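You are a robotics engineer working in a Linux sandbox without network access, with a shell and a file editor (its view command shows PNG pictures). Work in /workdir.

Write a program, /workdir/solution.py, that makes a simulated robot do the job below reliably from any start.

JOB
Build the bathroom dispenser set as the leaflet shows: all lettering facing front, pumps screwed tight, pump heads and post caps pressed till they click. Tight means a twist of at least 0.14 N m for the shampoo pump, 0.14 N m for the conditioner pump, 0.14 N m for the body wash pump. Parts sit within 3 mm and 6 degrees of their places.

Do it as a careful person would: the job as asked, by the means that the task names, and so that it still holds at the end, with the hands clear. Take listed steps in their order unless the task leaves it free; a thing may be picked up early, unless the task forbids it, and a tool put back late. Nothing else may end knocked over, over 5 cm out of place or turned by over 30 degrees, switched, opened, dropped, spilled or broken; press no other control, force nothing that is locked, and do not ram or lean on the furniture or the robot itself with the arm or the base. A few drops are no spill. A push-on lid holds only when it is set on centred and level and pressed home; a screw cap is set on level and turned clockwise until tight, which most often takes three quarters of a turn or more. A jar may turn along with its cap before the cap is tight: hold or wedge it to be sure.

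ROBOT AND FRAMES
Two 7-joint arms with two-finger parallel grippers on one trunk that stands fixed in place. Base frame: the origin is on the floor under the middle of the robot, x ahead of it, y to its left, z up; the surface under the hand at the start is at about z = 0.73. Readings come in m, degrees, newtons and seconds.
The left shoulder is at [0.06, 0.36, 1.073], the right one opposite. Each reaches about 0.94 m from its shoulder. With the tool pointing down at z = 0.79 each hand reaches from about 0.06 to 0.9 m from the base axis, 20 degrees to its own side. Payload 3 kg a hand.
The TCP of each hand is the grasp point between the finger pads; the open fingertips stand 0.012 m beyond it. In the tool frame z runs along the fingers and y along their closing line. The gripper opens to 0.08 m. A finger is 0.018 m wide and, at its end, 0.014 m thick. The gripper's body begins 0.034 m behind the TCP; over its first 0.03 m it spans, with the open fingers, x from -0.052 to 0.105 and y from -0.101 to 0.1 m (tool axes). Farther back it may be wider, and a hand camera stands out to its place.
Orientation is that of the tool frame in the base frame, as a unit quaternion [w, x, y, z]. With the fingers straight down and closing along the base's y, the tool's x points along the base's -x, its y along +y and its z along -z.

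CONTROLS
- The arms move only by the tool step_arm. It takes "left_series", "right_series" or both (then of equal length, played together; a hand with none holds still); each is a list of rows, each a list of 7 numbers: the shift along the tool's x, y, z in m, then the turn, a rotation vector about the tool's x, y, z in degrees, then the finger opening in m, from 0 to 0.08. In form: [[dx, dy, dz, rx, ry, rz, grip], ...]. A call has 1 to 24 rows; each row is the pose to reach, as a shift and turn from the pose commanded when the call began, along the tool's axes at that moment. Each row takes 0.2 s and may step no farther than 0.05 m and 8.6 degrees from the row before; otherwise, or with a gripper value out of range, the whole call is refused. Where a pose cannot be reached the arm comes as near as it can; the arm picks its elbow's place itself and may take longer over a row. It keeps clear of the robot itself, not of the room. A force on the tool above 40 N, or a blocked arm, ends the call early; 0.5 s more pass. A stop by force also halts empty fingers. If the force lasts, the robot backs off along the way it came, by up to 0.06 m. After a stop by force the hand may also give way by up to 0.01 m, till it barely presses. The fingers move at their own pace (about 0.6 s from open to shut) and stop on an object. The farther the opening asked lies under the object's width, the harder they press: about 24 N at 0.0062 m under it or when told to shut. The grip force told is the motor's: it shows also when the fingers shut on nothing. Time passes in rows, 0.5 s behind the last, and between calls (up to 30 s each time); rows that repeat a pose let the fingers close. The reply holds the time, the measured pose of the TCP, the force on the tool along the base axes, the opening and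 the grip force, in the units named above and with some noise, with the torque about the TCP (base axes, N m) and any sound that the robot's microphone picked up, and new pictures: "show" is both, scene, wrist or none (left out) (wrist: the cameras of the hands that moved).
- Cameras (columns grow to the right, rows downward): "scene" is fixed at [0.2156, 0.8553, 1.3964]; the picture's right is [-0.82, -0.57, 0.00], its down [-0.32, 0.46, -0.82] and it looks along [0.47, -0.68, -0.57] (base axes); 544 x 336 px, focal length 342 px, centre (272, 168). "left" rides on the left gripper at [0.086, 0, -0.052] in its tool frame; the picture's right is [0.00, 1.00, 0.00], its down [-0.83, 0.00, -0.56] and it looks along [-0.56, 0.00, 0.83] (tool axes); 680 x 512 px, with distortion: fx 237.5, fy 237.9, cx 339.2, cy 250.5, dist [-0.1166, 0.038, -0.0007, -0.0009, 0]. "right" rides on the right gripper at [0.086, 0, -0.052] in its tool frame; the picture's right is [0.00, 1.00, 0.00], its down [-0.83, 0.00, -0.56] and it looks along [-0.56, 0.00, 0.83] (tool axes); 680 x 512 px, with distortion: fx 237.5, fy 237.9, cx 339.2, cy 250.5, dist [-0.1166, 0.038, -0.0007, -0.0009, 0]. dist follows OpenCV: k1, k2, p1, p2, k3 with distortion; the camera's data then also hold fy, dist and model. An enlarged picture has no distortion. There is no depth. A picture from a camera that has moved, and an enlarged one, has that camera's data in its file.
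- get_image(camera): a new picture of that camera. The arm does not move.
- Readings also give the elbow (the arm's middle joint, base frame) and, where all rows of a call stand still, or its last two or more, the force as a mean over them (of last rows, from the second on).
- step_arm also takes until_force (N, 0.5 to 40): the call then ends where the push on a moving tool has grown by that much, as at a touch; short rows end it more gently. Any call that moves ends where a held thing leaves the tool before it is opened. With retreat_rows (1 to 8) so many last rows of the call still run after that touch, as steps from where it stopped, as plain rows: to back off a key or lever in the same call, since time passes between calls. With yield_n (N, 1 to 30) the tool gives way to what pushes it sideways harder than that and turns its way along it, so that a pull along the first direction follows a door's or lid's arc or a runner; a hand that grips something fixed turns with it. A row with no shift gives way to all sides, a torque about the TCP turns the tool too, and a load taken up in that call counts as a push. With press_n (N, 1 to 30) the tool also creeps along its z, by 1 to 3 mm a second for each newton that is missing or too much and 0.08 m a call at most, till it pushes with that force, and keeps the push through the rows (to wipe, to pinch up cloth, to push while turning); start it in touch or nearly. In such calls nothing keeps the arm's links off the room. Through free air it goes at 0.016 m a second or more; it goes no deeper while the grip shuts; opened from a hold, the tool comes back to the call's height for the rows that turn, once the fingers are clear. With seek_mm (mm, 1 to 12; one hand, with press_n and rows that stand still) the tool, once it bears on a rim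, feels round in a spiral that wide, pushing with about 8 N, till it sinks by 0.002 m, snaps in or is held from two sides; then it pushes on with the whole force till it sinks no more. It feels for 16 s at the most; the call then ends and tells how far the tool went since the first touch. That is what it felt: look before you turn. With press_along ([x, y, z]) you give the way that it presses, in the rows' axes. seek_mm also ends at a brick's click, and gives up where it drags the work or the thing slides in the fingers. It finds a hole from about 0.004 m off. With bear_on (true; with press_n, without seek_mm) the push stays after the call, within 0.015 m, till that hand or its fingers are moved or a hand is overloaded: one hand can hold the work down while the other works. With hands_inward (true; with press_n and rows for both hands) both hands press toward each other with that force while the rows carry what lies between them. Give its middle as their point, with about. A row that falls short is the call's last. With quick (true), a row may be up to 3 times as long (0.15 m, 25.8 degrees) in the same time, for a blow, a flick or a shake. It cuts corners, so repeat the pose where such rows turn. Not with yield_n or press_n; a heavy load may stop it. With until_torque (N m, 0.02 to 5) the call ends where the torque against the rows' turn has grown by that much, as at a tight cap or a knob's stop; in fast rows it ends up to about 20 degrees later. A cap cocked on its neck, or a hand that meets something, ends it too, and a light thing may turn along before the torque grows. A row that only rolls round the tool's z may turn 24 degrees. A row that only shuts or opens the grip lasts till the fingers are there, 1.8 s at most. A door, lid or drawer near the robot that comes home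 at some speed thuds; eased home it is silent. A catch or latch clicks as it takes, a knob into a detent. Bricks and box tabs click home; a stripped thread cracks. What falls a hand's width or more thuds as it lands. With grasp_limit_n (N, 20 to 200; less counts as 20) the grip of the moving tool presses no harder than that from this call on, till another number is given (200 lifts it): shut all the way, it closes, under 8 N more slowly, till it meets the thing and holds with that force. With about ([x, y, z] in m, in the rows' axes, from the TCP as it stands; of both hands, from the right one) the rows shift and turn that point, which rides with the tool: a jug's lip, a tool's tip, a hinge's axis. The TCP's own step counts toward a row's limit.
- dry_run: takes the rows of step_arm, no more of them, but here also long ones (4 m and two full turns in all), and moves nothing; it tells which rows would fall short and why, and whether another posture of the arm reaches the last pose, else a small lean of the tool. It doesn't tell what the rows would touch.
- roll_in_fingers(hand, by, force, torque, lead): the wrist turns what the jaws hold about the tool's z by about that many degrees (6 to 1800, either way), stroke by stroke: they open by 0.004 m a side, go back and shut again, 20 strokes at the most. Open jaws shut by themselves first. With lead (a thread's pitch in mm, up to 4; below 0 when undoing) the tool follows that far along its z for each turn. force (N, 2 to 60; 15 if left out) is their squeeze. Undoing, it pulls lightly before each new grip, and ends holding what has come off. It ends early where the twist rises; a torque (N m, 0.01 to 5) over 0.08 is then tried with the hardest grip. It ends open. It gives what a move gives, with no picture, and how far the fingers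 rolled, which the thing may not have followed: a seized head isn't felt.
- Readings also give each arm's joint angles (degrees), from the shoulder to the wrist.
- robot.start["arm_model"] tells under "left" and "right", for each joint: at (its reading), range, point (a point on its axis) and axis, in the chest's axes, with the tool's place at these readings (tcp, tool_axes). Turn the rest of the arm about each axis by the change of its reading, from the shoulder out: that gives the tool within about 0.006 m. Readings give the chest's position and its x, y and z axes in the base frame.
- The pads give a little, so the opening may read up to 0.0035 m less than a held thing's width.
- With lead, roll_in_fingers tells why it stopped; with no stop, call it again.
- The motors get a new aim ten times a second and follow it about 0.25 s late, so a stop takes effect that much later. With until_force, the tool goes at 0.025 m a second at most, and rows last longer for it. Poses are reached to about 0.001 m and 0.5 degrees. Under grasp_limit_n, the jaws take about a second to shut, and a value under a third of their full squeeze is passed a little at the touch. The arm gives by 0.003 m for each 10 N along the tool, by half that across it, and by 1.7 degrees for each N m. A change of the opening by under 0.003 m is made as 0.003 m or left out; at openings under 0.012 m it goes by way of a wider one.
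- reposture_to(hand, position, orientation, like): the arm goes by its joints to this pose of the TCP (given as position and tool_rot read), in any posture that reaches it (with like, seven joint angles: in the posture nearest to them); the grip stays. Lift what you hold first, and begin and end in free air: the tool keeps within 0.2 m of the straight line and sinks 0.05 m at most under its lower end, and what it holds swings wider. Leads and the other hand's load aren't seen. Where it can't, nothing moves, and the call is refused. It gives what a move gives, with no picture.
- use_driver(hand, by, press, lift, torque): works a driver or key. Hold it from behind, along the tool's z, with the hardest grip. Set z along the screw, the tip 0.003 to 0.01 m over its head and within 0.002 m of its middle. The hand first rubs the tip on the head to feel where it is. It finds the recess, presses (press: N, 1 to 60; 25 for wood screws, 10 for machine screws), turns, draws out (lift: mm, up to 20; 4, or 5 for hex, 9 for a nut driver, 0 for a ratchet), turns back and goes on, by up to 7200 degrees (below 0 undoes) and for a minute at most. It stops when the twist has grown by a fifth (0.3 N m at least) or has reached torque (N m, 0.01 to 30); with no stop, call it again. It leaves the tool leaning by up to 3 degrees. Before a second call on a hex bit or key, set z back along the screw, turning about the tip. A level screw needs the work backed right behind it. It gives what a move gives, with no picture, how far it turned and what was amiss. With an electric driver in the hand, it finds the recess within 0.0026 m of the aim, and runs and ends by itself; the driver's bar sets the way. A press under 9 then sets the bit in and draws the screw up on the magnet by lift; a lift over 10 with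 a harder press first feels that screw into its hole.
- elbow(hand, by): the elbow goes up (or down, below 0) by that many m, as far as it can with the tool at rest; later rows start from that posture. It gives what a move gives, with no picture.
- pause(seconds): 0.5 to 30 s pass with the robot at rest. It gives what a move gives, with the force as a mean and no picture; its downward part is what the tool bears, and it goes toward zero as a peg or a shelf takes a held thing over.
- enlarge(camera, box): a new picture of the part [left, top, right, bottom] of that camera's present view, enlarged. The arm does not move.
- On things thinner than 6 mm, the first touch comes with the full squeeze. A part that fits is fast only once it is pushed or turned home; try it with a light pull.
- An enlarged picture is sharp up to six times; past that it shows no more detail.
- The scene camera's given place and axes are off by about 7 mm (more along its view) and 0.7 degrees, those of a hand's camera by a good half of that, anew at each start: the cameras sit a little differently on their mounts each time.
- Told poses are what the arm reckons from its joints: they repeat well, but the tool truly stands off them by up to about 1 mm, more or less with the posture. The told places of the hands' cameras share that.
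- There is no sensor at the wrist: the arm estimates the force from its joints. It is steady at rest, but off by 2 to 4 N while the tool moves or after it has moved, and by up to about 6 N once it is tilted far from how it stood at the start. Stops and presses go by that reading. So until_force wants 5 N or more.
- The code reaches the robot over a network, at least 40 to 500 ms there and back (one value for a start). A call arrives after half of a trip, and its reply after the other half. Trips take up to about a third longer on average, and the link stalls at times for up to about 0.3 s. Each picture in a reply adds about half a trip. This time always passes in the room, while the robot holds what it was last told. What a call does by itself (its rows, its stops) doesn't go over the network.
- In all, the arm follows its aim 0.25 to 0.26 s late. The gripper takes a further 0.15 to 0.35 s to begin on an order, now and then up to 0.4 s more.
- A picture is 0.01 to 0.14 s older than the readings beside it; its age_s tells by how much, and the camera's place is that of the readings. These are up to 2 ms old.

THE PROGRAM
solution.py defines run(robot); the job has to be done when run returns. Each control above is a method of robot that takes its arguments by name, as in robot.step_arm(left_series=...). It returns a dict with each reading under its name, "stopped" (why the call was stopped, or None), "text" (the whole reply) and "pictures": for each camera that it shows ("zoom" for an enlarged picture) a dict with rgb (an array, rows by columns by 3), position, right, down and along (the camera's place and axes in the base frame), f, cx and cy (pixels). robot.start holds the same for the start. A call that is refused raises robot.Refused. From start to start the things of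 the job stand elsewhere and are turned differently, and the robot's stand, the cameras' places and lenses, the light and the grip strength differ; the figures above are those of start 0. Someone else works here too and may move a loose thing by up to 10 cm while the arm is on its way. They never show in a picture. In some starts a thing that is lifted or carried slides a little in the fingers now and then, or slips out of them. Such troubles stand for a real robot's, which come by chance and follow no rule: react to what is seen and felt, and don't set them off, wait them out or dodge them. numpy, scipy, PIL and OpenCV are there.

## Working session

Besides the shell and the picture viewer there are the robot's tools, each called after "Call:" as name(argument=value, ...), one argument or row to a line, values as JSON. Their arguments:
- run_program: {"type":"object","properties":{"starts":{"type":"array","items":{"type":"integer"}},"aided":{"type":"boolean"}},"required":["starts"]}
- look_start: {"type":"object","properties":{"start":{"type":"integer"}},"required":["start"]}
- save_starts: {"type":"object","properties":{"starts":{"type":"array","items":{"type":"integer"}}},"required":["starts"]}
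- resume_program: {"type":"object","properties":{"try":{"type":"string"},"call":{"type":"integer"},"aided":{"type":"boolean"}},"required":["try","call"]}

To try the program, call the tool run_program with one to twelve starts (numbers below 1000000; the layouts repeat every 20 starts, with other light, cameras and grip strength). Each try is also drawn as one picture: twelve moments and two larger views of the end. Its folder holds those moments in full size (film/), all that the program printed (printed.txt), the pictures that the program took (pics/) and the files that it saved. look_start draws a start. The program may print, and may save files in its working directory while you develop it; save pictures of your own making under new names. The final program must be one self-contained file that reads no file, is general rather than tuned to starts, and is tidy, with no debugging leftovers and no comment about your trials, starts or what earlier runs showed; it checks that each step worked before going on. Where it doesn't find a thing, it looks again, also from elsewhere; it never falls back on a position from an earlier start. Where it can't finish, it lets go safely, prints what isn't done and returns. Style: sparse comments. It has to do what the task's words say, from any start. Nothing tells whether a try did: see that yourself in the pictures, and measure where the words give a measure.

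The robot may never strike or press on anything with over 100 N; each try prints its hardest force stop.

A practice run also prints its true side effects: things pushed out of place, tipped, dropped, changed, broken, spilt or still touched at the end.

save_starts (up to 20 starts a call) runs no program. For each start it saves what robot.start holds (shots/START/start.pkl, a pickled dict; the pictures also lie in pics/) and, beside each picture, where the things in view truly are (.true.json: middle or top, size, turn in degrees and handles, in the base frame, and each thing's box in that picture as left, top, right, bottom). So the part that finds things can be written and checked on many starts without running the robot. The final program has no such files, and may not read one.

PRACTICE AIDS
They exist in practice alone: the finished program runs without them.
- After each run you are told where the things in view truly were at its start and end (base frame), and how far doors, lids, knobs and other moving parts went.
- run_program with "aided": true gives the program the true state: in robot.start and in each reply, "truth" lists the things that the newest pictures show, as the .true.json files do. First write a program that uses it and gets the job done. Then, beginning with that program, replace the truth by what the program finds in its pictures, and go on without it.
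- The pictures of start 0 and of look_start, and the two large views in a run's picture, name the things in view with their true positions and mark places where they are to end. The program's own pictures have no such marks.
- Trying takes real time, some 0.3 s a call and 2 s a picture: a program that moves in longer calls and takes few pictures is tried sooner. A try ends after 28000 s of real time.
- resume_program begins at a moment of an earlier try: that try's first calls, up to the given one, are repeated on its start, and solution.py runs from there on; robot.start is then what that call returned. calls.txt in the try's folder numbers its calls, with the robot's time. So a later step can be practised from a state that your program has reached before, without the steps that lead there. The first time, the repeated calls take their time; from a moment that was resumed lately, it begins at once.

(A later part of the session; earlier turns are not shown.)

```bash
cd /workdir/dev; wc -l p[0-9]*_*.py; cat p0_head.py p1_fit.py
```

```text
   89 p0_head.py
  303 p1_fit.py
   77 p2_parts.py
  273 p3_arm.py
  300 p4_scene.py
  342 p5_bench.py
  174 p6_plan.py
  395 p7_job.py
 1953 total
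"""Builds the bathroom dispenser set in the order of its leaflet."""
import collections
import contextlib
import dataclasses
import functools
import itertools

import cv2
import numpy as np
from scipy import ndimage
from scipy.spatial.transform import Rotation

MM = 0.001
EX, EY, EZ = np.eye(3)
ZERO = np.zeros(3)
CUBE = np.array(list(itertools.product((-1, 1), repeat=3)))


class Trouble(Exception):
    """A step did not work; it may be tried again."""


# ---------------------------------------------------------------- frames

def rot(vec):
    return Rotation.from_rotvec(vec).as_matrix()


def rotvec(R):
    return Rotation.from_matrix(R).as_rotvec()


def frame(p=ZERO, R=None):
    T = np.eye(4)
    T[:3, 3] = p
    if R is not None:
        T[:3, :3] = R
    return T


def mm(x=0.0, y=0.0, z=0.0, yaw=0.0, pitch=0.0):
    """Frame from millimetres and degrees."""
    return frame(np.array([x, y, z]) * MM, rot(EZ * np.radians(yaw)) @ rot(EY * np.radians(pitch)))


def inv(T):
    return frame(-T[:3, :3].T @ T[:3, 3], T[:3, :3].T)


def apply(T, P):
    return np.asarray(P) @ T[:3, :3].T + T[:3, 3]


def nudged(T, d):
    """T shifted by d[:3] and turned by d[3:] in its own axes."""
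    return T @ frame(d[:3], rot(d[3:6]))


def raised(T, dz):
    return frame(EZ * dz) @ T


def spun(T, angle):
    """T turned about the vertical through its origin."""
    return frame(T[:3, 3], rot(EZ * np.radians(angle)) @ T[:3, :3])


def yaw_of(T):
    return np.degrees(np.arctan2(T[1, 0], T[0, 0]))


def tilt_of(T):
    return np.degrees(np.arccos(np.clip(T[2, 2], -1, 1)))


def wrap(a, period=360.0):
    return (a + period / 2) % period - period / 2


def unit(v):
    return v / (np.linalg.norm(v, axis=-1, keepdims=True) + 1e-12)


def apart(A, B):
    """Distance (m) and angle (degrees) between two frames."""
    return np.linalg.norm(A[:3, 3] - B[:3, 3]), np.degrees(np.linalg.norm(rotvec(A[:3, :3].T @ B[:3, :3])))


DOWN = frame(R=np.diag([-1.0, 1.0, -1.0]))


# ---------------------------------------------------------------- shapes and their fit to pictures

class Shape:
    """Edges and solids of a part; built in millimetres, kept in metres."""

    def __init__(self, step=3.0):
        self.step = step
        self.rows, self.boxes, self.tubes = [], [], []

    def table(self):
        return np.array(self.rows)

    def hulls(self):
        """The corners of each solid."""
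        turn = np.linspace(0, 2 * np.pi, 12, endpoint=False)
        rims = [[(x + r * np.cos(a), y + r * np.sin(a), z) for a in turn for z in (z0, z1)]
                for x, y, z0, z1, r in self.tubes]
        return [c + h * CUBE for c, h in self.boxes] + [np.array(rim) for rim in rims]

    def bounds(self):
        P = np.concatenate(self.hulls)
        return (P.max(0) + P.min(0)) / 2, (P.max(0) - P.min(0)) / 2

    def corners(self, margin=0.0):
        return self.bounds[0] + (self.bounds[1] + margin) * CUBE

    def _add(self, P, T, n1, n2, r, weight):
        for row in zip(P, *(np.broadcast_to(v, P.shape) for v in (T, n1, n2))):
            self.rows.append(np.concatenate([row[0] * MM, *row[1:], [r * MM, weight]]))
        return self

    def line(self, a, b, n1=EZ, n2=EZ, r=0.0, weight=1.0):
        a, b = np.array(a, float), np.array(b, float)
        n = max(2, int(round(np.linalg.norm(b - a) / self.step)))
        s = (np.arange(n)[:, None] + 0.8) / (n + 0.6)
        return self._add(a + s * (b - a), unit(b - a), n1, n2, r, weight)

    def ring(self, x, y, z, radius, up=1, out=0, r=0.0, weight=1.0):
        a = np.linspace(0, 2 * np.pi, max(24, int(6.3 * radius / self.step)), endpoint=False)
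        e = np.stack([np.cos(a), np.sin(a), 0 * a], 1)
        P = np.array([x, y, z - up * r]) + e * (radius - r)
        return self._add(P, np.cross(EZ, e), EZ * up, e if out else EZ * up, r, weight)

    def window(self, x, y, z, w, d):
        c = [(x - w / 2, y - d / 2, z), (x + w / 2, y - d / 2, z), (x + w / 2, y + d / 2, z), (x - w / 2, y + d / 2, z)]
        for i in range(4):
            self.line(c[i - 1], c[i])
        return self

    def box(self, x, y, z0, z1, w, d, r=0.0, foot=0.0, weight=1.0):
        c, h = np.array([x, y, (z0 + z1) / 2]), np.array([w, d, z1 - z0]) / 2
        self.boxes.append((c * MM, (h - 0.3 * r - 0.1) * MM))
        for k, si, sj in itertools.product(range(3), (-1, 1), (-1, 1)):
            n1, n2 = np.eye(3)[k - 1] * si, np.eye(3)[k - 2] * sj
            share = weight * (foot if min(n1[2], n2[2]) < 0 else 1.0)
            if share:
                mid, half = c + (n1 + n2) * (h - r), np.eye(3)[k] * (h - r)
                self.line(mid - half, mid + half, n1, n2, r, share)
        return self

    def tube(self, x, y, z0, z1, radius, r=0.0, top=1.0, foot=0.0, weight=1.0):
        self.tubes.append(np.array([x, y, z0 + 0.3 * r + 0.1, z1 - 0.3 * r - 0.1, radius - 0.3 * r - 0.15]) * MM)
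        self.line((x, y, z0 + r), (x, y, z1 - r), ZERO, ZERO, radius, weight)
        for z, up, share in ((z1, 1, top), (z0, -1, foot)):
            if share:
                self.ring(x, y, z, radius, up, 1, r, share * weight)
        return self

    def include(self, other, p):
        """Takes in another shape, shifted by p (m)."""
        self.rows += [np.concatenate([row[:3] + p, row[3:]]) for row in other.rows[::max(1, round(self.step / other.step))]]
        self.boxes += [(c + p, h) for c, h in other.boxes]
        self.tubes += [tube + (p[0], p[1], p[2], p[2], 0) for tube in other.tubes]
        return self

    def hides(self, P, eye):
        """Which points lie behind a solid as seen from eye (own frame)."""
        D = eye - P
        D = np.where(np.abs(D) < 1e-9, 1e-9, D)
        hit = np.zeros(len(P), bool)
        for c, h in self.boxes:
            a, b = (c - h - P) / D, (c + h - P) / D
            hit |= np.maximum(np.minimum(a, b).max(1), 0) < np.minimum(np.maximum(a, b).min(1), 1)
        for x, y, z0, z1, radius in self.tubes:
            Q = P[:, :2] - (x, y)
            dd, qd = (D[:, :2] ** 2).sum(1), (Q * D[:, :2]).sum(1)
            root = np.sqrt(np.maximum(qd ** 2 - dd * ((Q ** 2).sum(1) - radius ** 2), 0))
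            a, b = (z0 - P[:, 2]) / D[:, 2], (z1 - P[:, 2]) / D[:, 2]
            near = np.maximum(np.maximum((-qd - root) / dd, np.minimum(a, b)), 0)
            hit |= near < np.minimum(np.minimum((-qd + root) / dd, np.maximum(a, b)), 1)
        return hit

    def distance(self, P):
        """Signed distance of the points (own frame) to the nearest solid."""
        spans = [np.abs(P - c) - h for c, h in self.boxes]
        for x, y, z0, z1, radius in self.tubes:
            spans.append(np.stack([np.hypot(P[:, 0] - x, P[:, 1] - y) - radius,
                                   np.abs(P[:, 2] - (z0 + z1) / 2) - (z1 - z0) / 2], 1))
        return np.min([np.linalg.norm(np.maximum(s, 0), axis=1) + np.minimum(s.max(1), 0) for s in spans], 0)

    def gap(self, balls, T, most):
        """Least distance to the balls (rows of x, y, z, radius), which T puts into the own frame."""
        P = apply(T, balls[:, :3])
        near = (np.abs(P - self.bounds[0]) - self.bounds[1]).max(1) - balls[:, 3] < most
        return min(most, (self.distance(P[near]) - balls[near, 3]).min()) if near.any() else most

    def outline(self, eye):
        """Points, tangents and weights of the edges that show from eye (own frame)."""
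        E = self.table
        P, T, n1, n2, r, w = E[:, :3], E[:, 3:6], E[:, 6:9], E[:, 9:12], E[:, 12:13], E[:, 13]
        ray = unit(eye - P)
        side = unit(np.cross(T, ray))
        steep = np.abs((T * ray).sum(1)) < 0.97
        sharp = (r[:, 0] == 0) & (np.maximum((n1 * ray).sum(1), (n2 * ray).sum(1)) > 0.05)
        keep = [(P, sharp)]
        for s in (side, -side):
            keep.append((P + r * s, (r[:, 0] > 0) & (np.minimum((s * n1).sum(1), (s * n2).sum(1)) > -1e-6)))
        index = np.concatenate([np.nonzero(k & steep)[0] for _, k in keep])
        Q = np.concatenate([q[k & steep] for q, k in keep])
        seen = ~self.hides(Q, eye)
        return Q[seen], T[index][seen], w[index][seen]


class Lens:
    """A hand camera's told mount, and what the true one differs by."""
    SPREAD = np.array([3e-3] * 3 + [6e-3] * 3)

    def __init__(self, mount):
        self.mount, self.error, self.table = mount, np.zeros(6), np.zeros(3)


def camera_axes(pic):
    u, _, vt = np.linalg.svd(np.array([pic['right'], pic['down'], pic['along']], float).T)
    return u @ vt


class View:
    """An undistorted picture, taken by a hand whose TCP stood at tcp."""

    def __init__(self, pic, lens, tcp, opening):
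        self.rgb, self.lens, self.opening = pic['rgb'], lens, opening
        self.f, self.centre = float(pic['f']), np.array([pic['cx'], pic['cy']], float)
        self.tool = frame(tcp, camera_axes(pic) @ lens.mount[:3, :3].T)
        self.told = self.tool @ lens.mount
        self.size = np.array(self.rgb.shape[1::-1])
        self.tone = self.blurred(0.8)

    def blurred(self, sigma):
        return cv2.GaussianBlur(self.rgb.astype(np.float32), (0, 0), sigma)

    def pose(self, error=None):
        return nudged(self.told, self.lens.error if error is None else error)

    def eye(self):
        return self.pose()[:3, 3]

    def project(self, P, error=None):
        Q = apply(inv(self.pose(error)), P)
        return self.centre + self.f * Q[..., :2] / np.maximum(Q[..., 2:], 1e-3)

    def scale(self, P):
        """Pixels to the metre at P."""
        return self.f / max(apply(inv(self.pose()), P)[2], 0.02)

    def shows(self, P, margin=3, hand=True):
        uv = self.project(P)
        ok = ((uv > margin) & (uv < self.size - 1 - margin)).all(-1)
        if hand and self.opening is not None:
            back = inv(self.tool)
            ok &= ~hand_screen(round(self.opening, 3)).hides(apply(back, P), apply(back, self.eye()))
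        return ok

    def edges(self, shape, T, others=()):
        """The shape's visible edge points: own frame, pixels, pixel normals, weights."""
        eye = self.eye()
        Q, D, w = shape.outline(apply(inv(T), eye))
        P = apply(T, Q)
        ok = self.shows(P)
        for other, O in others:
            ok &= ~other.hides(apply(inv(O), P), apply(inv(O), eye))
        uv = self.project(P[ok])
        along = unit(self.project(apply(T, Q[ok] + 1e-4 * D[ok])) - uv)
        return Q[ok], uv, along[:, ::-1] * (1, -1), w[ok]


def sample(img, uv):
    flat = np.asarray(uv, np.float32).reshape(-1, 2)
    padded = np.resize(flat, (len(flat) // 1024 + 1, 1024, 2))
    out = cv2.remap(img, padded, None, cv2.INTER_LINEAR, borderMode=cv2.BORDER_REPLICATE)
    return out.reshape((-1,) + img.shape[2:])[:len(flat)].reshape(np.shape(uv)[:-1] + img.shape[2:])


def find_edges(view, uv, normal, reach):
    """Offsets (px) of the likeliest edges along the normals, and the trust in each."""
    n = int(np.ceil(reach)) + 1
    across = uv[:, None] + np.arange(-n - 1, n + 2)[None, :, None] * normal[:, None]
    along = (normal[:, ::-1] * (1, -1))[:, None]
    strip = sum(sample(view.tone, across + k * along) for k in (-1.5, 0, 1.5)) / 3
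    g = np.sqrt((((strip[:, 2:] - strip[:, :-2]) / 2) ** 2).mean(-1))
    d = np.arange(-n + 1, n)
    mid = g[:, 1:-1]
    strength = ((mid >= g[:, :-2]) & (mid > g[:, 2:])) * mid / (strip[:, 2:-2].mean(-1) + 14)
    merit = strength / (strength + 0.06) * np.exp(-0.5 * (d / (0.7 * reach)) ** 2)
    k, i = merit.argmax(1), np.arange(len(uv))
    a, b, c = g[i, k], g[i, k + 1], g[i, k + 2]
    offset = d[k] + np.clip(0.5 * (c - a) / np.maximum(2 * b - a - c, 1e-6), -0.5, 0.5)
    return offset, strength[i, k] ** 2 / (strength[i, k] ** 2 + 0.03 ** 2)


class Sight:
    """A shape at a pose in some views. spread tells how far each of its six degrees of
    freedom may give (m, rad), in the axes of pivot; others are the (shape, pose) pairs that may hide it."""

    def __init__(self, shape, pose, views, spread, others=(), pivot=np.eye(4)):
        self.shape, self.pose, self.views, self.others, self.pivot = shape, pose, views, others, pivot
        self.spread, self.share = np.array(spread, float), 0.0


def refine(sights, reach=(3, 2, 1.2, 0.8, 0.6), lens=None):
    """Moves the sights (and the lens, if given) onto the edges within reach (mm) of them.
    Leaves in each sight the share of its outline that was found."""
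    spread = np.concatenate([s.spread for s in sights] + [Lens.SPREAD if lens else np.zeros(6)])
    active = np.nonzero(spread)[0]
    x = np.concatenate([np.zeros(6 * len(sights)), lens.error if lens else np.zeros(6)])
    starts = [(s.pose @ s.pivot, inv(s.pivot)) for s in sights]

    def moved(x):
        return [nudged(T, x[6 * k:6 * k + 6]) @ back for k, (T, back) in enumerate(starts)]

    for span in reach:
        found, totals = [], np.full(len(sights), 8.0)
        for k, sight in enumerate(sights):
            for view in sight.views:
                Q, uv, normal, w = view.edges(sight.shape, sight.pose, sight.others)
                if len(Q):
                    px = max(1.5, span * MM * view.scale(apply(sight.pose, Q.mean(0))))
                    offset, trust = find_edges(view, uv, normal, px)
                    found.append((k, view, Q, uv + offset[:, None] * normal, normal, w * trust, px))
                    totals[k] += w.sum()
        if not found:
            return

        def misses(x):
            poses = moved(x)
            return np.concatenate([((v.project(apply(poses[k], Q), x[-6:] if lens else None) - goal) * n).sum(1)
                                   for k, v, Q, goal, n, _, _ in found])

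        owner = np.concatenate([np.full(len(f[2]), f[0]) for f in found])
        trust = np.concatenate([f[5] for f in found])
        width = np.concatenate([np.full(len(f[2]), 0.4 * f[6]) for f in found])
        weight = trust / (3 * width) ** 2
        e = misses(x)
        J = np.stack([(misses(x + 1e-6 * np.eye(len(x))[i]) - e) / 1e-6 for i in active], 1)
        step = np.zeros(len(active))
        for _ in range(6):
            W = weight / (1 + ((e + J @ step) / width) ** 2) ** 2
            H = J.T @ (J * W[:, None]) + np.diag(spread[active] ** -2)
            step = -np.linalg.solve(H, J.T @ (W * e) + x[active] / spread[active] ** 2)
        x[active] += step
        near = trust * (np.abs(e + J @ step) < 2 * width)
        for k, (sight, T) in enumerate(zip(sights, moved(x))):
            sight.pose, sight.share = T, near[owner == k].sum() / totals[k]
        if lens:
            lens.error = x[-6:].copy()


def fit(shape, pose, views, spread=(1, 1, 0, 0, 0, 1), reach=(3, 2, 1.2, 0.8, 0.6), others=(), pivot=None):
    """The fitted pose and the share of the outline found; spread is in the axes of pivot, else of the base."""
    sight = Sight(shape, pose, views, spread, others, frame(R=pose[:3, :3].T) if pivot is None else inv(pose) @ pivot)
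    refine([sight], reach)
    return sight.pose, sight.share


def search(shape, poses, views, span, step, others=(), keep=1):
    """Best poses among those given, each shifted level by up to span (mm). Returns (score, pose) pairs."""
    ticks = np.arange(-int(span / step), int(span / step) + 1) * step * MM
    shifts = np.array([(x, y, 0) for x in ticks for y in ticks])
    slopes = []
    for view in views:
        blur = max(0.8, 0.45 * step * MM * view.scale(poses[0][:3, 3]))
        tone = np.log(view.blurred(blur) + 14)
        gx, gy = (cv2.Sobel(tone, -1, *k, ksize=1) * (blur + 0.6) / 2.8 for k in ((1, 0), (0, 1)))
        tensor = np.stack([(gx * gx).mean(2), 2 * (gx * gy).mean(2), (gy * gy).mean(2)], -1)
        slopes.append(tensor / (tensor[..., :1] + tensor[..., 2:] + 0.03 ** 2))
    ranked = []
    for T in poses:
        score, total = np.zeros(len(shifts)), 1e-9
        for view, slope in zip(views, slopes):
            Q, _, n, w = view.edges(shape, T, others)
            some = slice(None, None, len(Q) // 200 + 1)
            Q, n, w = Q[some], n[some], w[some]
            if len(Q):
                uv = view.project(apply(T, Q)[None] + shifts[:, None])
                cos2 = np.stack([n[:, 0] ** 2 - n[:, 1] ** 2, 2 * n[:, 0] * n[:, 1], n[:, 1] ** 2 - n[:, 0] ** 2], 1)
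                score += np.einsum('spk,pk->s', sample(slope, uv), cos2 * w[:, None])
                total += w.sum()
        ranked.append((score.max() / total, frame(shifts[score.argmax()]) @ T))
    return sorted(ranked, key=lambda pair: -pair[0])[:keep]
```

```bash
cd /workdir/dev; cat p2_parts.py p3_arm.py
```

```text
# ---------------------------------------------------------------- the parts (mm, origin under the middle, front toward -y)

PITCH, POCKET_Y, FLOOR, SLOT_Y, POST_X, POST_TOP, PIN_TOP = 62.0, 16.0, 10.0, -41.0, 106.0, 108.7, 128.0
SEAT, CAP_SEAT, PUMP_SEAT, HEAD_SEAT, LEAD = 12.0, 116.3, 121.0, 147.5, 3.0


def stand_shape():
    s = Shape(4).box(0, 0, 0, FLOOR, 240, 100, foot=0.3)
    s.box(0, 16.3, FLOOR, 34.6, 182.4, 57.6).box(0, SLOT_Y, FLOOR, 19.3, 180.2, 10.9)
    for x in (-PITCH, 0, PITCH):
        s.window(x, POCKET_Y, 34.6, 50.4, 50.4).window(x, SLOT_Y, 19.3, 51.9, 5.6)
    for x in (-POST_X, POST_X):
        s.tube(x, POCKET_Y, FLOOR, POST_TOP, 5.9).tube(x, POCKET_Y, POST_TOP, PIN_TOP - 0.6, 3.95, 1.3)
    return s


def bottle_shape(w=48, h=96.0, rv=5.5, rt=5.5, rb=5.5, neck=11.55, top=121.9, bore=8.35):
    s = Shape(2.5).box(0, 0, 0, h - 0.5, w - 1, w - 1, 6, weight=0).tube(0, 0, h + 4, top, neck).ring(0, 0, top, bore)
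    for out, along in ((EX, EY), (EY, -EX), (-EX, -EY), (-EY, EX)):
        corner = (out + along) * (w / 2 - rv)
        s.line(corner + 5 * EZ, corner + (h - 6) * EZ, out, along, rv)
        for z, up, r, weight in ((h - rt, EZ, rt, 1.5), (rb, -EZ, rb, 0.6)):
            middle = out * (w / 2 - r) + z * EZ
            s.line(middle - 19 * along, middle + 19 * along, out, up, r, weight)
    return s


def bar_shape(l=240, w=40, t=8, big=13.0, small=4.8):
    s = Shape(3).box(0, 0, 0, t, l, w, foot=0.5)
    for x, radius in ((-POST_X, small), (-PITCH, big), (0, big), (PITCH, big), (POST_X, small)):
        s.ring(x, 0, t, radius)
    return s


def cap_shape(r=9, h=15, top=19, r2=5):
    s = Shape(1).tube(0, 0, 0, h, r, foot=0.6)
    s.tubes.append(np.array([0, 0, h, top - 0.1, r2]) * MM)
    return s.ring(0, 0, top, r2)


def head_shape(r=12, z0=8.8, z1=20.4, f=2.8, skirt=8.8, l=35.8, w=8.1, s0=12.8, s1=18.1):
    s = Shape(1.2).tube(0, 0, z0, z1, r, f, foot=1).tube(0, 0, 0, z0, skirt, top=0, foot=0.5)
    return s.box(0, -(l + 8) / 2, s0, s1, w, l - 8, 1.0, foot=1)


def pump_shape(r=15.53, h=16, r0=15.86, stem=4.55, top=36.8, r1=3.5, c=1.5, tube=2.7):
    s = Shape(1.5).tube(0, 0, 0, h, r, 0.6).ring(0, 0, 0, r0, -1, 1, weight=0.6)
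    s.tube(0, 0, h, top - c, stem, top=0).ring(0, 0, top, r1)
    return s.tube(0, 0, -84, 0, tube, top=0, weight=0.2)


def plate_shape(l=50, t=4, h=28):
    s = Shape(1.2).box(0, 0, 0, h, l, t, foot=0.3)
    for stripe in (24.4, 25.55):
        s.line((-21, -t / 2, stripe), (21, -t / 2, stripe), -EY, -EY, weight=0.5)
    return s


def pump_rack_shape(l=190, w=44, z0=92, z1=100, bw=64, bh=10, wall=10):
    s = Shape(4).box(0, 0, z0, z1, l, w, foot=0.5).box(0, 0, 0, bh, l, bw, foot=0.3)
    return s.box(-(l - wall) / 2, 0, bh, z0, wall, w).box((l - wall) / 2, 0, bh, z0, wall, w)


def plate_rack_shape(l=230, w=34, h=11, slot=5.2):
    s = Shape(4).box(0, 0, 0, h, l, w, foot=0.3)
    return s.line((-l / 2, slot / 2, h), (l / 2, slot / 2, h)).line((-l / 2, -slot / 2, h), (l / 2, -slot / 2, h))


def bar_rest_shape(x=74, t=10, w=50, h=12, spine=12, sh=5):
    return Shape(2).box(-x, 0, 0, h, t, w).box(x, 0, 0, h, t, w).box(0, 0, 0, sh, 2 * x, spine)


STAND, BOTTLE, BAR, CAP, HEAD = stand_shape(), bottle_shape(), bar_shape(), cap_shape(), head_shape()
PUMP, PLATE, PUMP_RACK, PLATE_RACK, BAR_REST = pump_shape(), plate_shape(), pump_rack_shape(), plate_rack_shape(), bar_rest_shape()
LEAFLET, LEAFLET_LEAN = Shape(100).box(0, 30, 0, 314, 421, 60), frame(R=rot(-EX * np.radians(29)))


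# ---------------------------------------------------------------- the arms

HOVER, UPPER_ARM, FOREARM = 55 * MM, 0.3266, 0.3928
ELBOW_OUT = (-90, 50, 100, 158, -100, 50, 90)


def finger_edges(opening):
    """Edges of the two fingers as the hand camera sees them, in the tool frame."""
    shape = Shape(0.7)
    for a, b in (((7.40, 2.5, 10.67), (7.40, 7.0, 10.67)), ((-9.00, 1.5, -5.40), (-9.00, 6.0, -5.40)),
                 ((9.12, 9.36, -4.8), (8.89, 9.45, 7.7)), ((7.0, 7.92, -6.25), (-7.0, 7.93, -6.24)),
                 ((8.93, 14.38, -3.8), (8.73, 14.42, 7.2)), ((9.09, 16.34, -7.34), (9.89, 21.63, -16.41)),
                 ((-9.16, 8.99, -7.58), (-9.83, 14.08, -16.54))):
        for side in (-1, 1):
            shape.line(*[(x, side * (opening * 500 + y), z) for x, y, z in (a, b)], EX, EX)
    return shape


@functools.lru_cache(maxsize=None)
def hand_screen(opening):
    """The parts of the hand that hide things from its own camera."""
    shape, half = Shape(100).box(0, 0, -100, -33, 46, 206), opening * 500
    for side in (-1, 1):
        shape.box(0, side * (half + 7.5), -7, 12.5, 20, 16).box(0, side * (half + 15), -20, -6, 22, 18)
        shape.box(0, side * (half + 21), -35, -19, 23, 16)
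    return shape


def skin(x0, x1, y0, y1, z0, z1, step, radius=0.0):
    """Balls on the faces of a box (mm in, m out)."""
    axes = [np.linspace(a, b, int(np.ceil(abs(b - a) / step)) + 1) for a, b in ((x0, x1), (y0, y1), (z0, z1))]
    grid = np.stack(np.meshgrid(*axes, radius, indexing='ij'), -1)[:, :, :, 0]
    shell = np.ones(grid.shape[:3], bool)
    shell[1:-1, 1:-1, 1:-1] = False
    return grid[shell] * MM


@functools.lru_cache(maxsize=None)
def hand_skin(opening):
    """Balls on the hand's surface, in the tool frame."""
    half = opening * 500
    parts = [skin(-21, 21, -101, 101, -100, -35.5, 8, 3), skin(-28, 28, -100, 100, -140, -100, 14, 5),
             skin(-51, -28, -16, 16, -85, -47, 8, 3), skin(71, 104, -15, 15, -67, -35, 7, 3),
             skin(22, 70, -6, 6, -100, -55, 12, 3)]
    turn = np.linspace(0, 2 * np.pi, 24, endpoint=False)
    for z, radius in ((-100, 42), (-115, 42), (-130, 42), (-150, 44), (-180, 50), (-220, 55), (-270, 55)):
        parts.append(np.array([(radius * np.cos(a), radius * np.sin(a), z, 8) for a in turn]) * MM)
    for side in (-1, 1):
        for y0, y1, z0, z1 in ((0, 14.5, -6, 11.5), (8, 22, -18, -12), (14, 28, -34, -26)):
            parts.append(skin(-9, 9, side * (half + y0), side * (half + y1), z0, z1, 5))
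    return np.concatenate(parts)


def loaded_hand(opening, shape, held):
    edges = shape.table[::2]
    return np.concatenate([hand_skin(round(opening, 3)), np.c_[apply(held, edges[:, :3]), edges[:, 12]]])


def closing_yaw(T):
    return np.degrees(np.arctan2(-T[0, 1], T[1, 1]))


class Arm:
    """One arm. aim is the pose last commanded, pose the one last measured."""

    def __init__(self, robot, side):
        self.robot, self.side, self.sign = robot, side, 1 if side == 'left' else -1
        start, self.sounds = robot.start, ''
        self.note(start)
        self.aim, self.samples = self.pose, 3
        self.opening, self.fingers, self.calibrated = round(self.width, 3), None, False
        self.load = self.held = self.source = self.lost = None
        self.elbow_out = False
        self.home = mm(430, self.sign * 540, 1090) @ DOWN
        self.shoulder = np.array(start['chest position']) + start['arm_model'][side]['point'][0]
        pic = start['pictures'][side]
        self.lens = Lens(inv(self.pose) @ frame(pic['position'], camera_axes(pic)))
        self.matrix = np.array([[pic['f'], 0, pic['cx']], [0, pic.get('fy', pic['f']), pic['cy']], [0, 0, 1]])
        self.dist = np.array(pic.get('dist', np.zeros(5)), float)
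        self.size = np.array(pic['rgb'].shape[1::-1])

    def note(self, reply):
        def read(name):
            return np.array(reply[f'{self.side}_{name}'], float)

        self.pose = frame(read('position'), Rotation.from_quat(np.roll(read('tool_rot'), -1)).as_matrix())
        self.force, self.torque, self.joints = read('wrist_force'), read('torque'), read('joint angles')
        self.width, self.squeeze = float(read('gripper_width')), float(read('gripper_force'))
        self.sounds += reply.get('heard', '')
        return reply

    def resync(self):
        self.aim, self.samples = self.pose, 0

    # ---- reach

    def bearing(self, T):
        d = T[:3, 3] - 0.2 * T[:3, 2] - self.shoulder
        return np.degrees(np.arctan2(d[1], d[0]))

    def roll(self, T):
        """How far the last joint stands from the middle of its range at this pose."""
        return wrap(closing_yaw(T) - self.bearing(T) + 45 * self.sign)

    def wrist(self, T):
        """Where the wrist is from the shoulder: along the tool and across it."""
        d = T[:3, 3] - 0.207 * T[:3, 2] - self.shoulder
        along = d @ T[:3, 2]
        return along, np.linalg.norm(d - along * T[:3, 2]) - 0.088

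    def stretch(self, T):
        return np.hypot(*self.wrist(T))

    def cramped(self, T):
        """Whether the sixth joint would be at its end unless the elbow swings out."""
        along, across = self.wrist(T)
        stretch = np.hypot(along, across)
        at_wrist = np.arccos(np.clip((FOREARM ** 2 + stretch ** 2 - UPPER_ARM ** 2) / (2 * FOREARM * stretch), -1, 1))
        return np.degrees(np.arctan2(across, along) - at_wrist) < -13

    def slack(self, T):
        """Room left before a limit of the arm, or before the other one; below zero the pose is out of reach."""
        stretch, side, roll = self.stretch(T), self.sign * (T[1, 3] - 0.1 * T[1, 2]), abs(self.roll(T))
        slack, lean = min((0.706 - stretch) / 0.04, (stretch - 0.2) / 0.05, (side + 0.27) / 0.08), 180 - tilt_of(T)
        if lean > 37:
            outward, across, _ = T[:3, 2] @ rot(EZ * np.radians(self.bearing(T)))
            slack, roll = min(slack, (60 - lean) / 6, (0.1 - outward) / 0.2), roll + 80 * abs(across)
        return min(slack, (156 - roll) / 20)

    def within_reach(self, T, least=0.25):
        """T, shifted toward the shoulder or away from it as far as needed."""
        inward = unit((self.shoulder - T[:3, 3]) * (1, 1, 0))
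        for _ in range(30):
            stretch = self.stretch(T)
            if least < stretch < 0.7:
                break
            T = frame((0.01 if stretch > 0.5 else -0.01) * inward) @ T
        return T

    def hover(self, T):
        """Where the hand stands before it goes to T, and after it leaves."""
        return self.within_reach(T @ frame(-HOVER * EZ))

    def balls(self):
        return loaded_hand(self.width, self.load.shape, self.held) if self.load else hand_skin(round(self.width, 3))

    # ---- motion

    def line(self, start, goal, step=0.045, eased=True):
        """Poses from start to goal, turning the way that the last joint allows."""
        yaws = [self.roll(T) + self.bearing(T) - 45 * self.sign for T in (start, goal)]
        leans = [rot(-EZ * np.radians(yaw)) @ T[:3, :3] for yaw, T in zip(yaws, (start, goal))]
        swing = rotvec(leans[0].T @ leans[1])
        shift = goal[:3, 3] - start[:3, 3]
        size = max(np.linalg.norm(shift) / step, (abs(yaws[1] - yaws[0]) + np.degrees(np.linalg.norm(swing))) / 8.2)
        eased = eased and size > 0.6
        count = max(1, int(np.ceil(size * (1.5 if eased else 1))))
        s = np.arange(1, count + 1) / count
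        return [frame(start[:3, 3] + k * shift,
                      rot(EZ * np.radians(yaws[0] + k * (yaws[1] - yaws[0]))) @ leans[0] @ rot(k * swing))
                for k in (s * s * (3 - 2 * s) if eased else s)]

    def rows(self, poses):
        back = inv(self.aim)
        return [[round(float(v), 5) for v in (*D[:3, 3], *np.degrees(rotvec(D[:3, :3])), self.opening)]
                for D in (back @ T for T in poses)]

    def play(self, poses, **options):
        """Runs through the poses. Returns why it stopped, or None."""
        for first in range(0, len(poses), 21):
            chunk, width = poses[first:first + 21], self.width
            reply = self.note(self.robot.step_arm(**{self.side + '_series': self.rows(chunk)}, **options))
            stopped, self.aim = reply['stopped'], chunk[-1]
            off, turn = apart(self.pose, self.aim)
            short = any('out of reach' in key for key in reply) or off > 0.025 or turn > 10
            if stopped or short:
                self.resync()
            if self.load and (self.width < width - 6 * MM or self.squeeze < 4):
                self.lost, self.load.pose, self.load = self.load, None, None
                raise Trouble(f'the {self.lost.name} slipped out of the fingers')
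            if stopped:
                return stopped
            if short and (off > 0.005 or turn > 2):
                raise Trouble(f'the {self.side} arm fell short by {off / MM:.0f} mm and {turn:.0f} degrees')
        return None

    def path(self, goals, step, eased=True):
        poses = [self.aim]
        for goal in goals:
            if max(np.array(apart(poses[-1], goal)) / (1e-4, 0.02)) > 1:
                poses += self.line(poses[-1], goal, step, eased)
        return poses[1:] + [poses[-1]] * 3

    def go(self, *goals, step=0.045):
        """Moves through free air by straight lines and comes to rest."""
        stopped = self.play(self.path(goals, step))
        if stopped:
            raise Trouble(f'the {self.side} arm was stopped: {stopped}')
        if abs(self.force[2]) < 8:
            self.samples = min(self.samples + 1, 6)
            D = inv(self.aim) @ self.pose
            self.aim = nudged(self.aim, np.concatenate([D[:3, 3], rotvec(D[:3, :3])]) / self.samples)

    def feel(self, *goals, step=0.005, force=8):
        """Moves slowly. Returns whether a touch has stopped it."""
        stopped = self.play(self.path(goals, step, eased=False), until_force=force)
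        note('felt', None, None, f'{apart(self.pose, goals[-1])[0] / MM:.1f} left', np.round(self.force, 1))
        return bool(stopped)

    def grip(self, opening, **options):
        self.opening = float(np.clip(opening, 0, 0.08))
        self.play([self.aim] * 4, **options)

    def reposture(self, T, like=None):
        """Goes through free air to T, in the posture nearest to these joint angles or in the usual one, if it can."""
        x, y, z, w = Rotation.from_matrix(T[:3, :3]).as_quat()
        usual = -self.sign * self.bearing(T), 5, 0, 125, 0, 55, self.sign * self.roll(T) - 45
        with contextlib.suppress(self.robot.Refused):
            self.note(self.robot.reposture_to(hand=self.side, position=T[:3, 3].tolist(),
                                              orientation=[float(v) for v in (w, x, y, z)],
                                              like=[float(v) for v in like or usual]))
            self.aim, self.samples, self.elbow_out = T if apart(self.pose, T)[0] < 0.005 else self.pose, 2, bool(like)

    def swung(self, most):
        """Whether the elbow has swung aside by more than this angle."""
        return self.elbow_out or abs(self.joints[2]) > most or abs(self.joints[0]) > 95

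    def unwind(self):
        if self.swung(25):
            self.reposture(self.aim)

    def parked(self):
        return apart(self.aim, self.home)[0] < 0.01

    # ---- seeing

    def look(self, points=None, box=None):
        """An enlarged picture of the box, or of the part of the view that holds the points."""
        if box is None:
            Q = apply(inv(nudged(self.pose @ self.lens.mount, self.lens.error)), points)
            Q = np.c_[np.clip(Q[:, :2] / np.maximum(Q[:, 2:], 0.01), -1.7, 1.7), np.ones(len(Q))]
            uv = cv2.projectPoints(Q, ZERO, ZERO, self.matrix, self.dist)[0].reshape(-1, 2)
            low, high = np.clip(uv.min(0), 0, self.size), np.clip(uv.max(0), 0, self.size)
            half = self.size / 2 * np.clip(((high - low + 8) / self.size).max(), 1 / 6, 1)
            middle = np.clip((low + high) / 2, half, self.size - half)
            box = [*(middle - half), *(middle + half)]
        reply = self.robot.enlarge(camera=self.side, box=[int(round(v)) for v in box])
        return View(reply['pictures']['zoom'], self.lens, self.pose[:3, 3], self.width)

    def sight_fingers(self):
        """Ties the camera's place to the fingers that it sees."""
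        view = self.look(box=[170, 290, 510, 440])
        shape, view.opening = finger_edges(view.opening), None
        T = search(shape, [view.tool @ mm(z=z) for z in np.arange(-15, 15.1, 1.5)], [view], 14, 0.8)[0][1]
        T, _ = fit(shape, T, [view], (1, 1, 1, 0, 0, 0), (1, 0.7, 0.5, 0.4))
        self.lens.error[:3] -= view.told[:3, :3].T @ (T[:3, 3] - view.tool[:3, 3])
        self.fingers = Sight(shape, view.tool, [view], (3e-4, 3e-4, 0, 0, 0, 0))

    def facing(self, point, distance, yaw, pitch=0.0, off=15.0):
        """Tool pose that has the point at this distance from the camera, off degrees above its axis."""
        T = mm(yaw=yaw, pitch=pitch) @ DOWN
        camera = T @ self.lens.mount
        ray = camera[:3, :3] @ (0, -np.sin(np.radians(off)), np.cos(np.radians(off)))
        return frame(point - distance * ray - camera[:3, 3]) @ T

    def eye(self, T):
        return (T @ self.lens.mount)[:3, 3]

    def would_see(self, T, point):
        x, y, z = apply(inv(T @ self.lens.mount), point)
        return abs(x) < 0.9 * z and -0.8 * z < y < 0.2 * z
```

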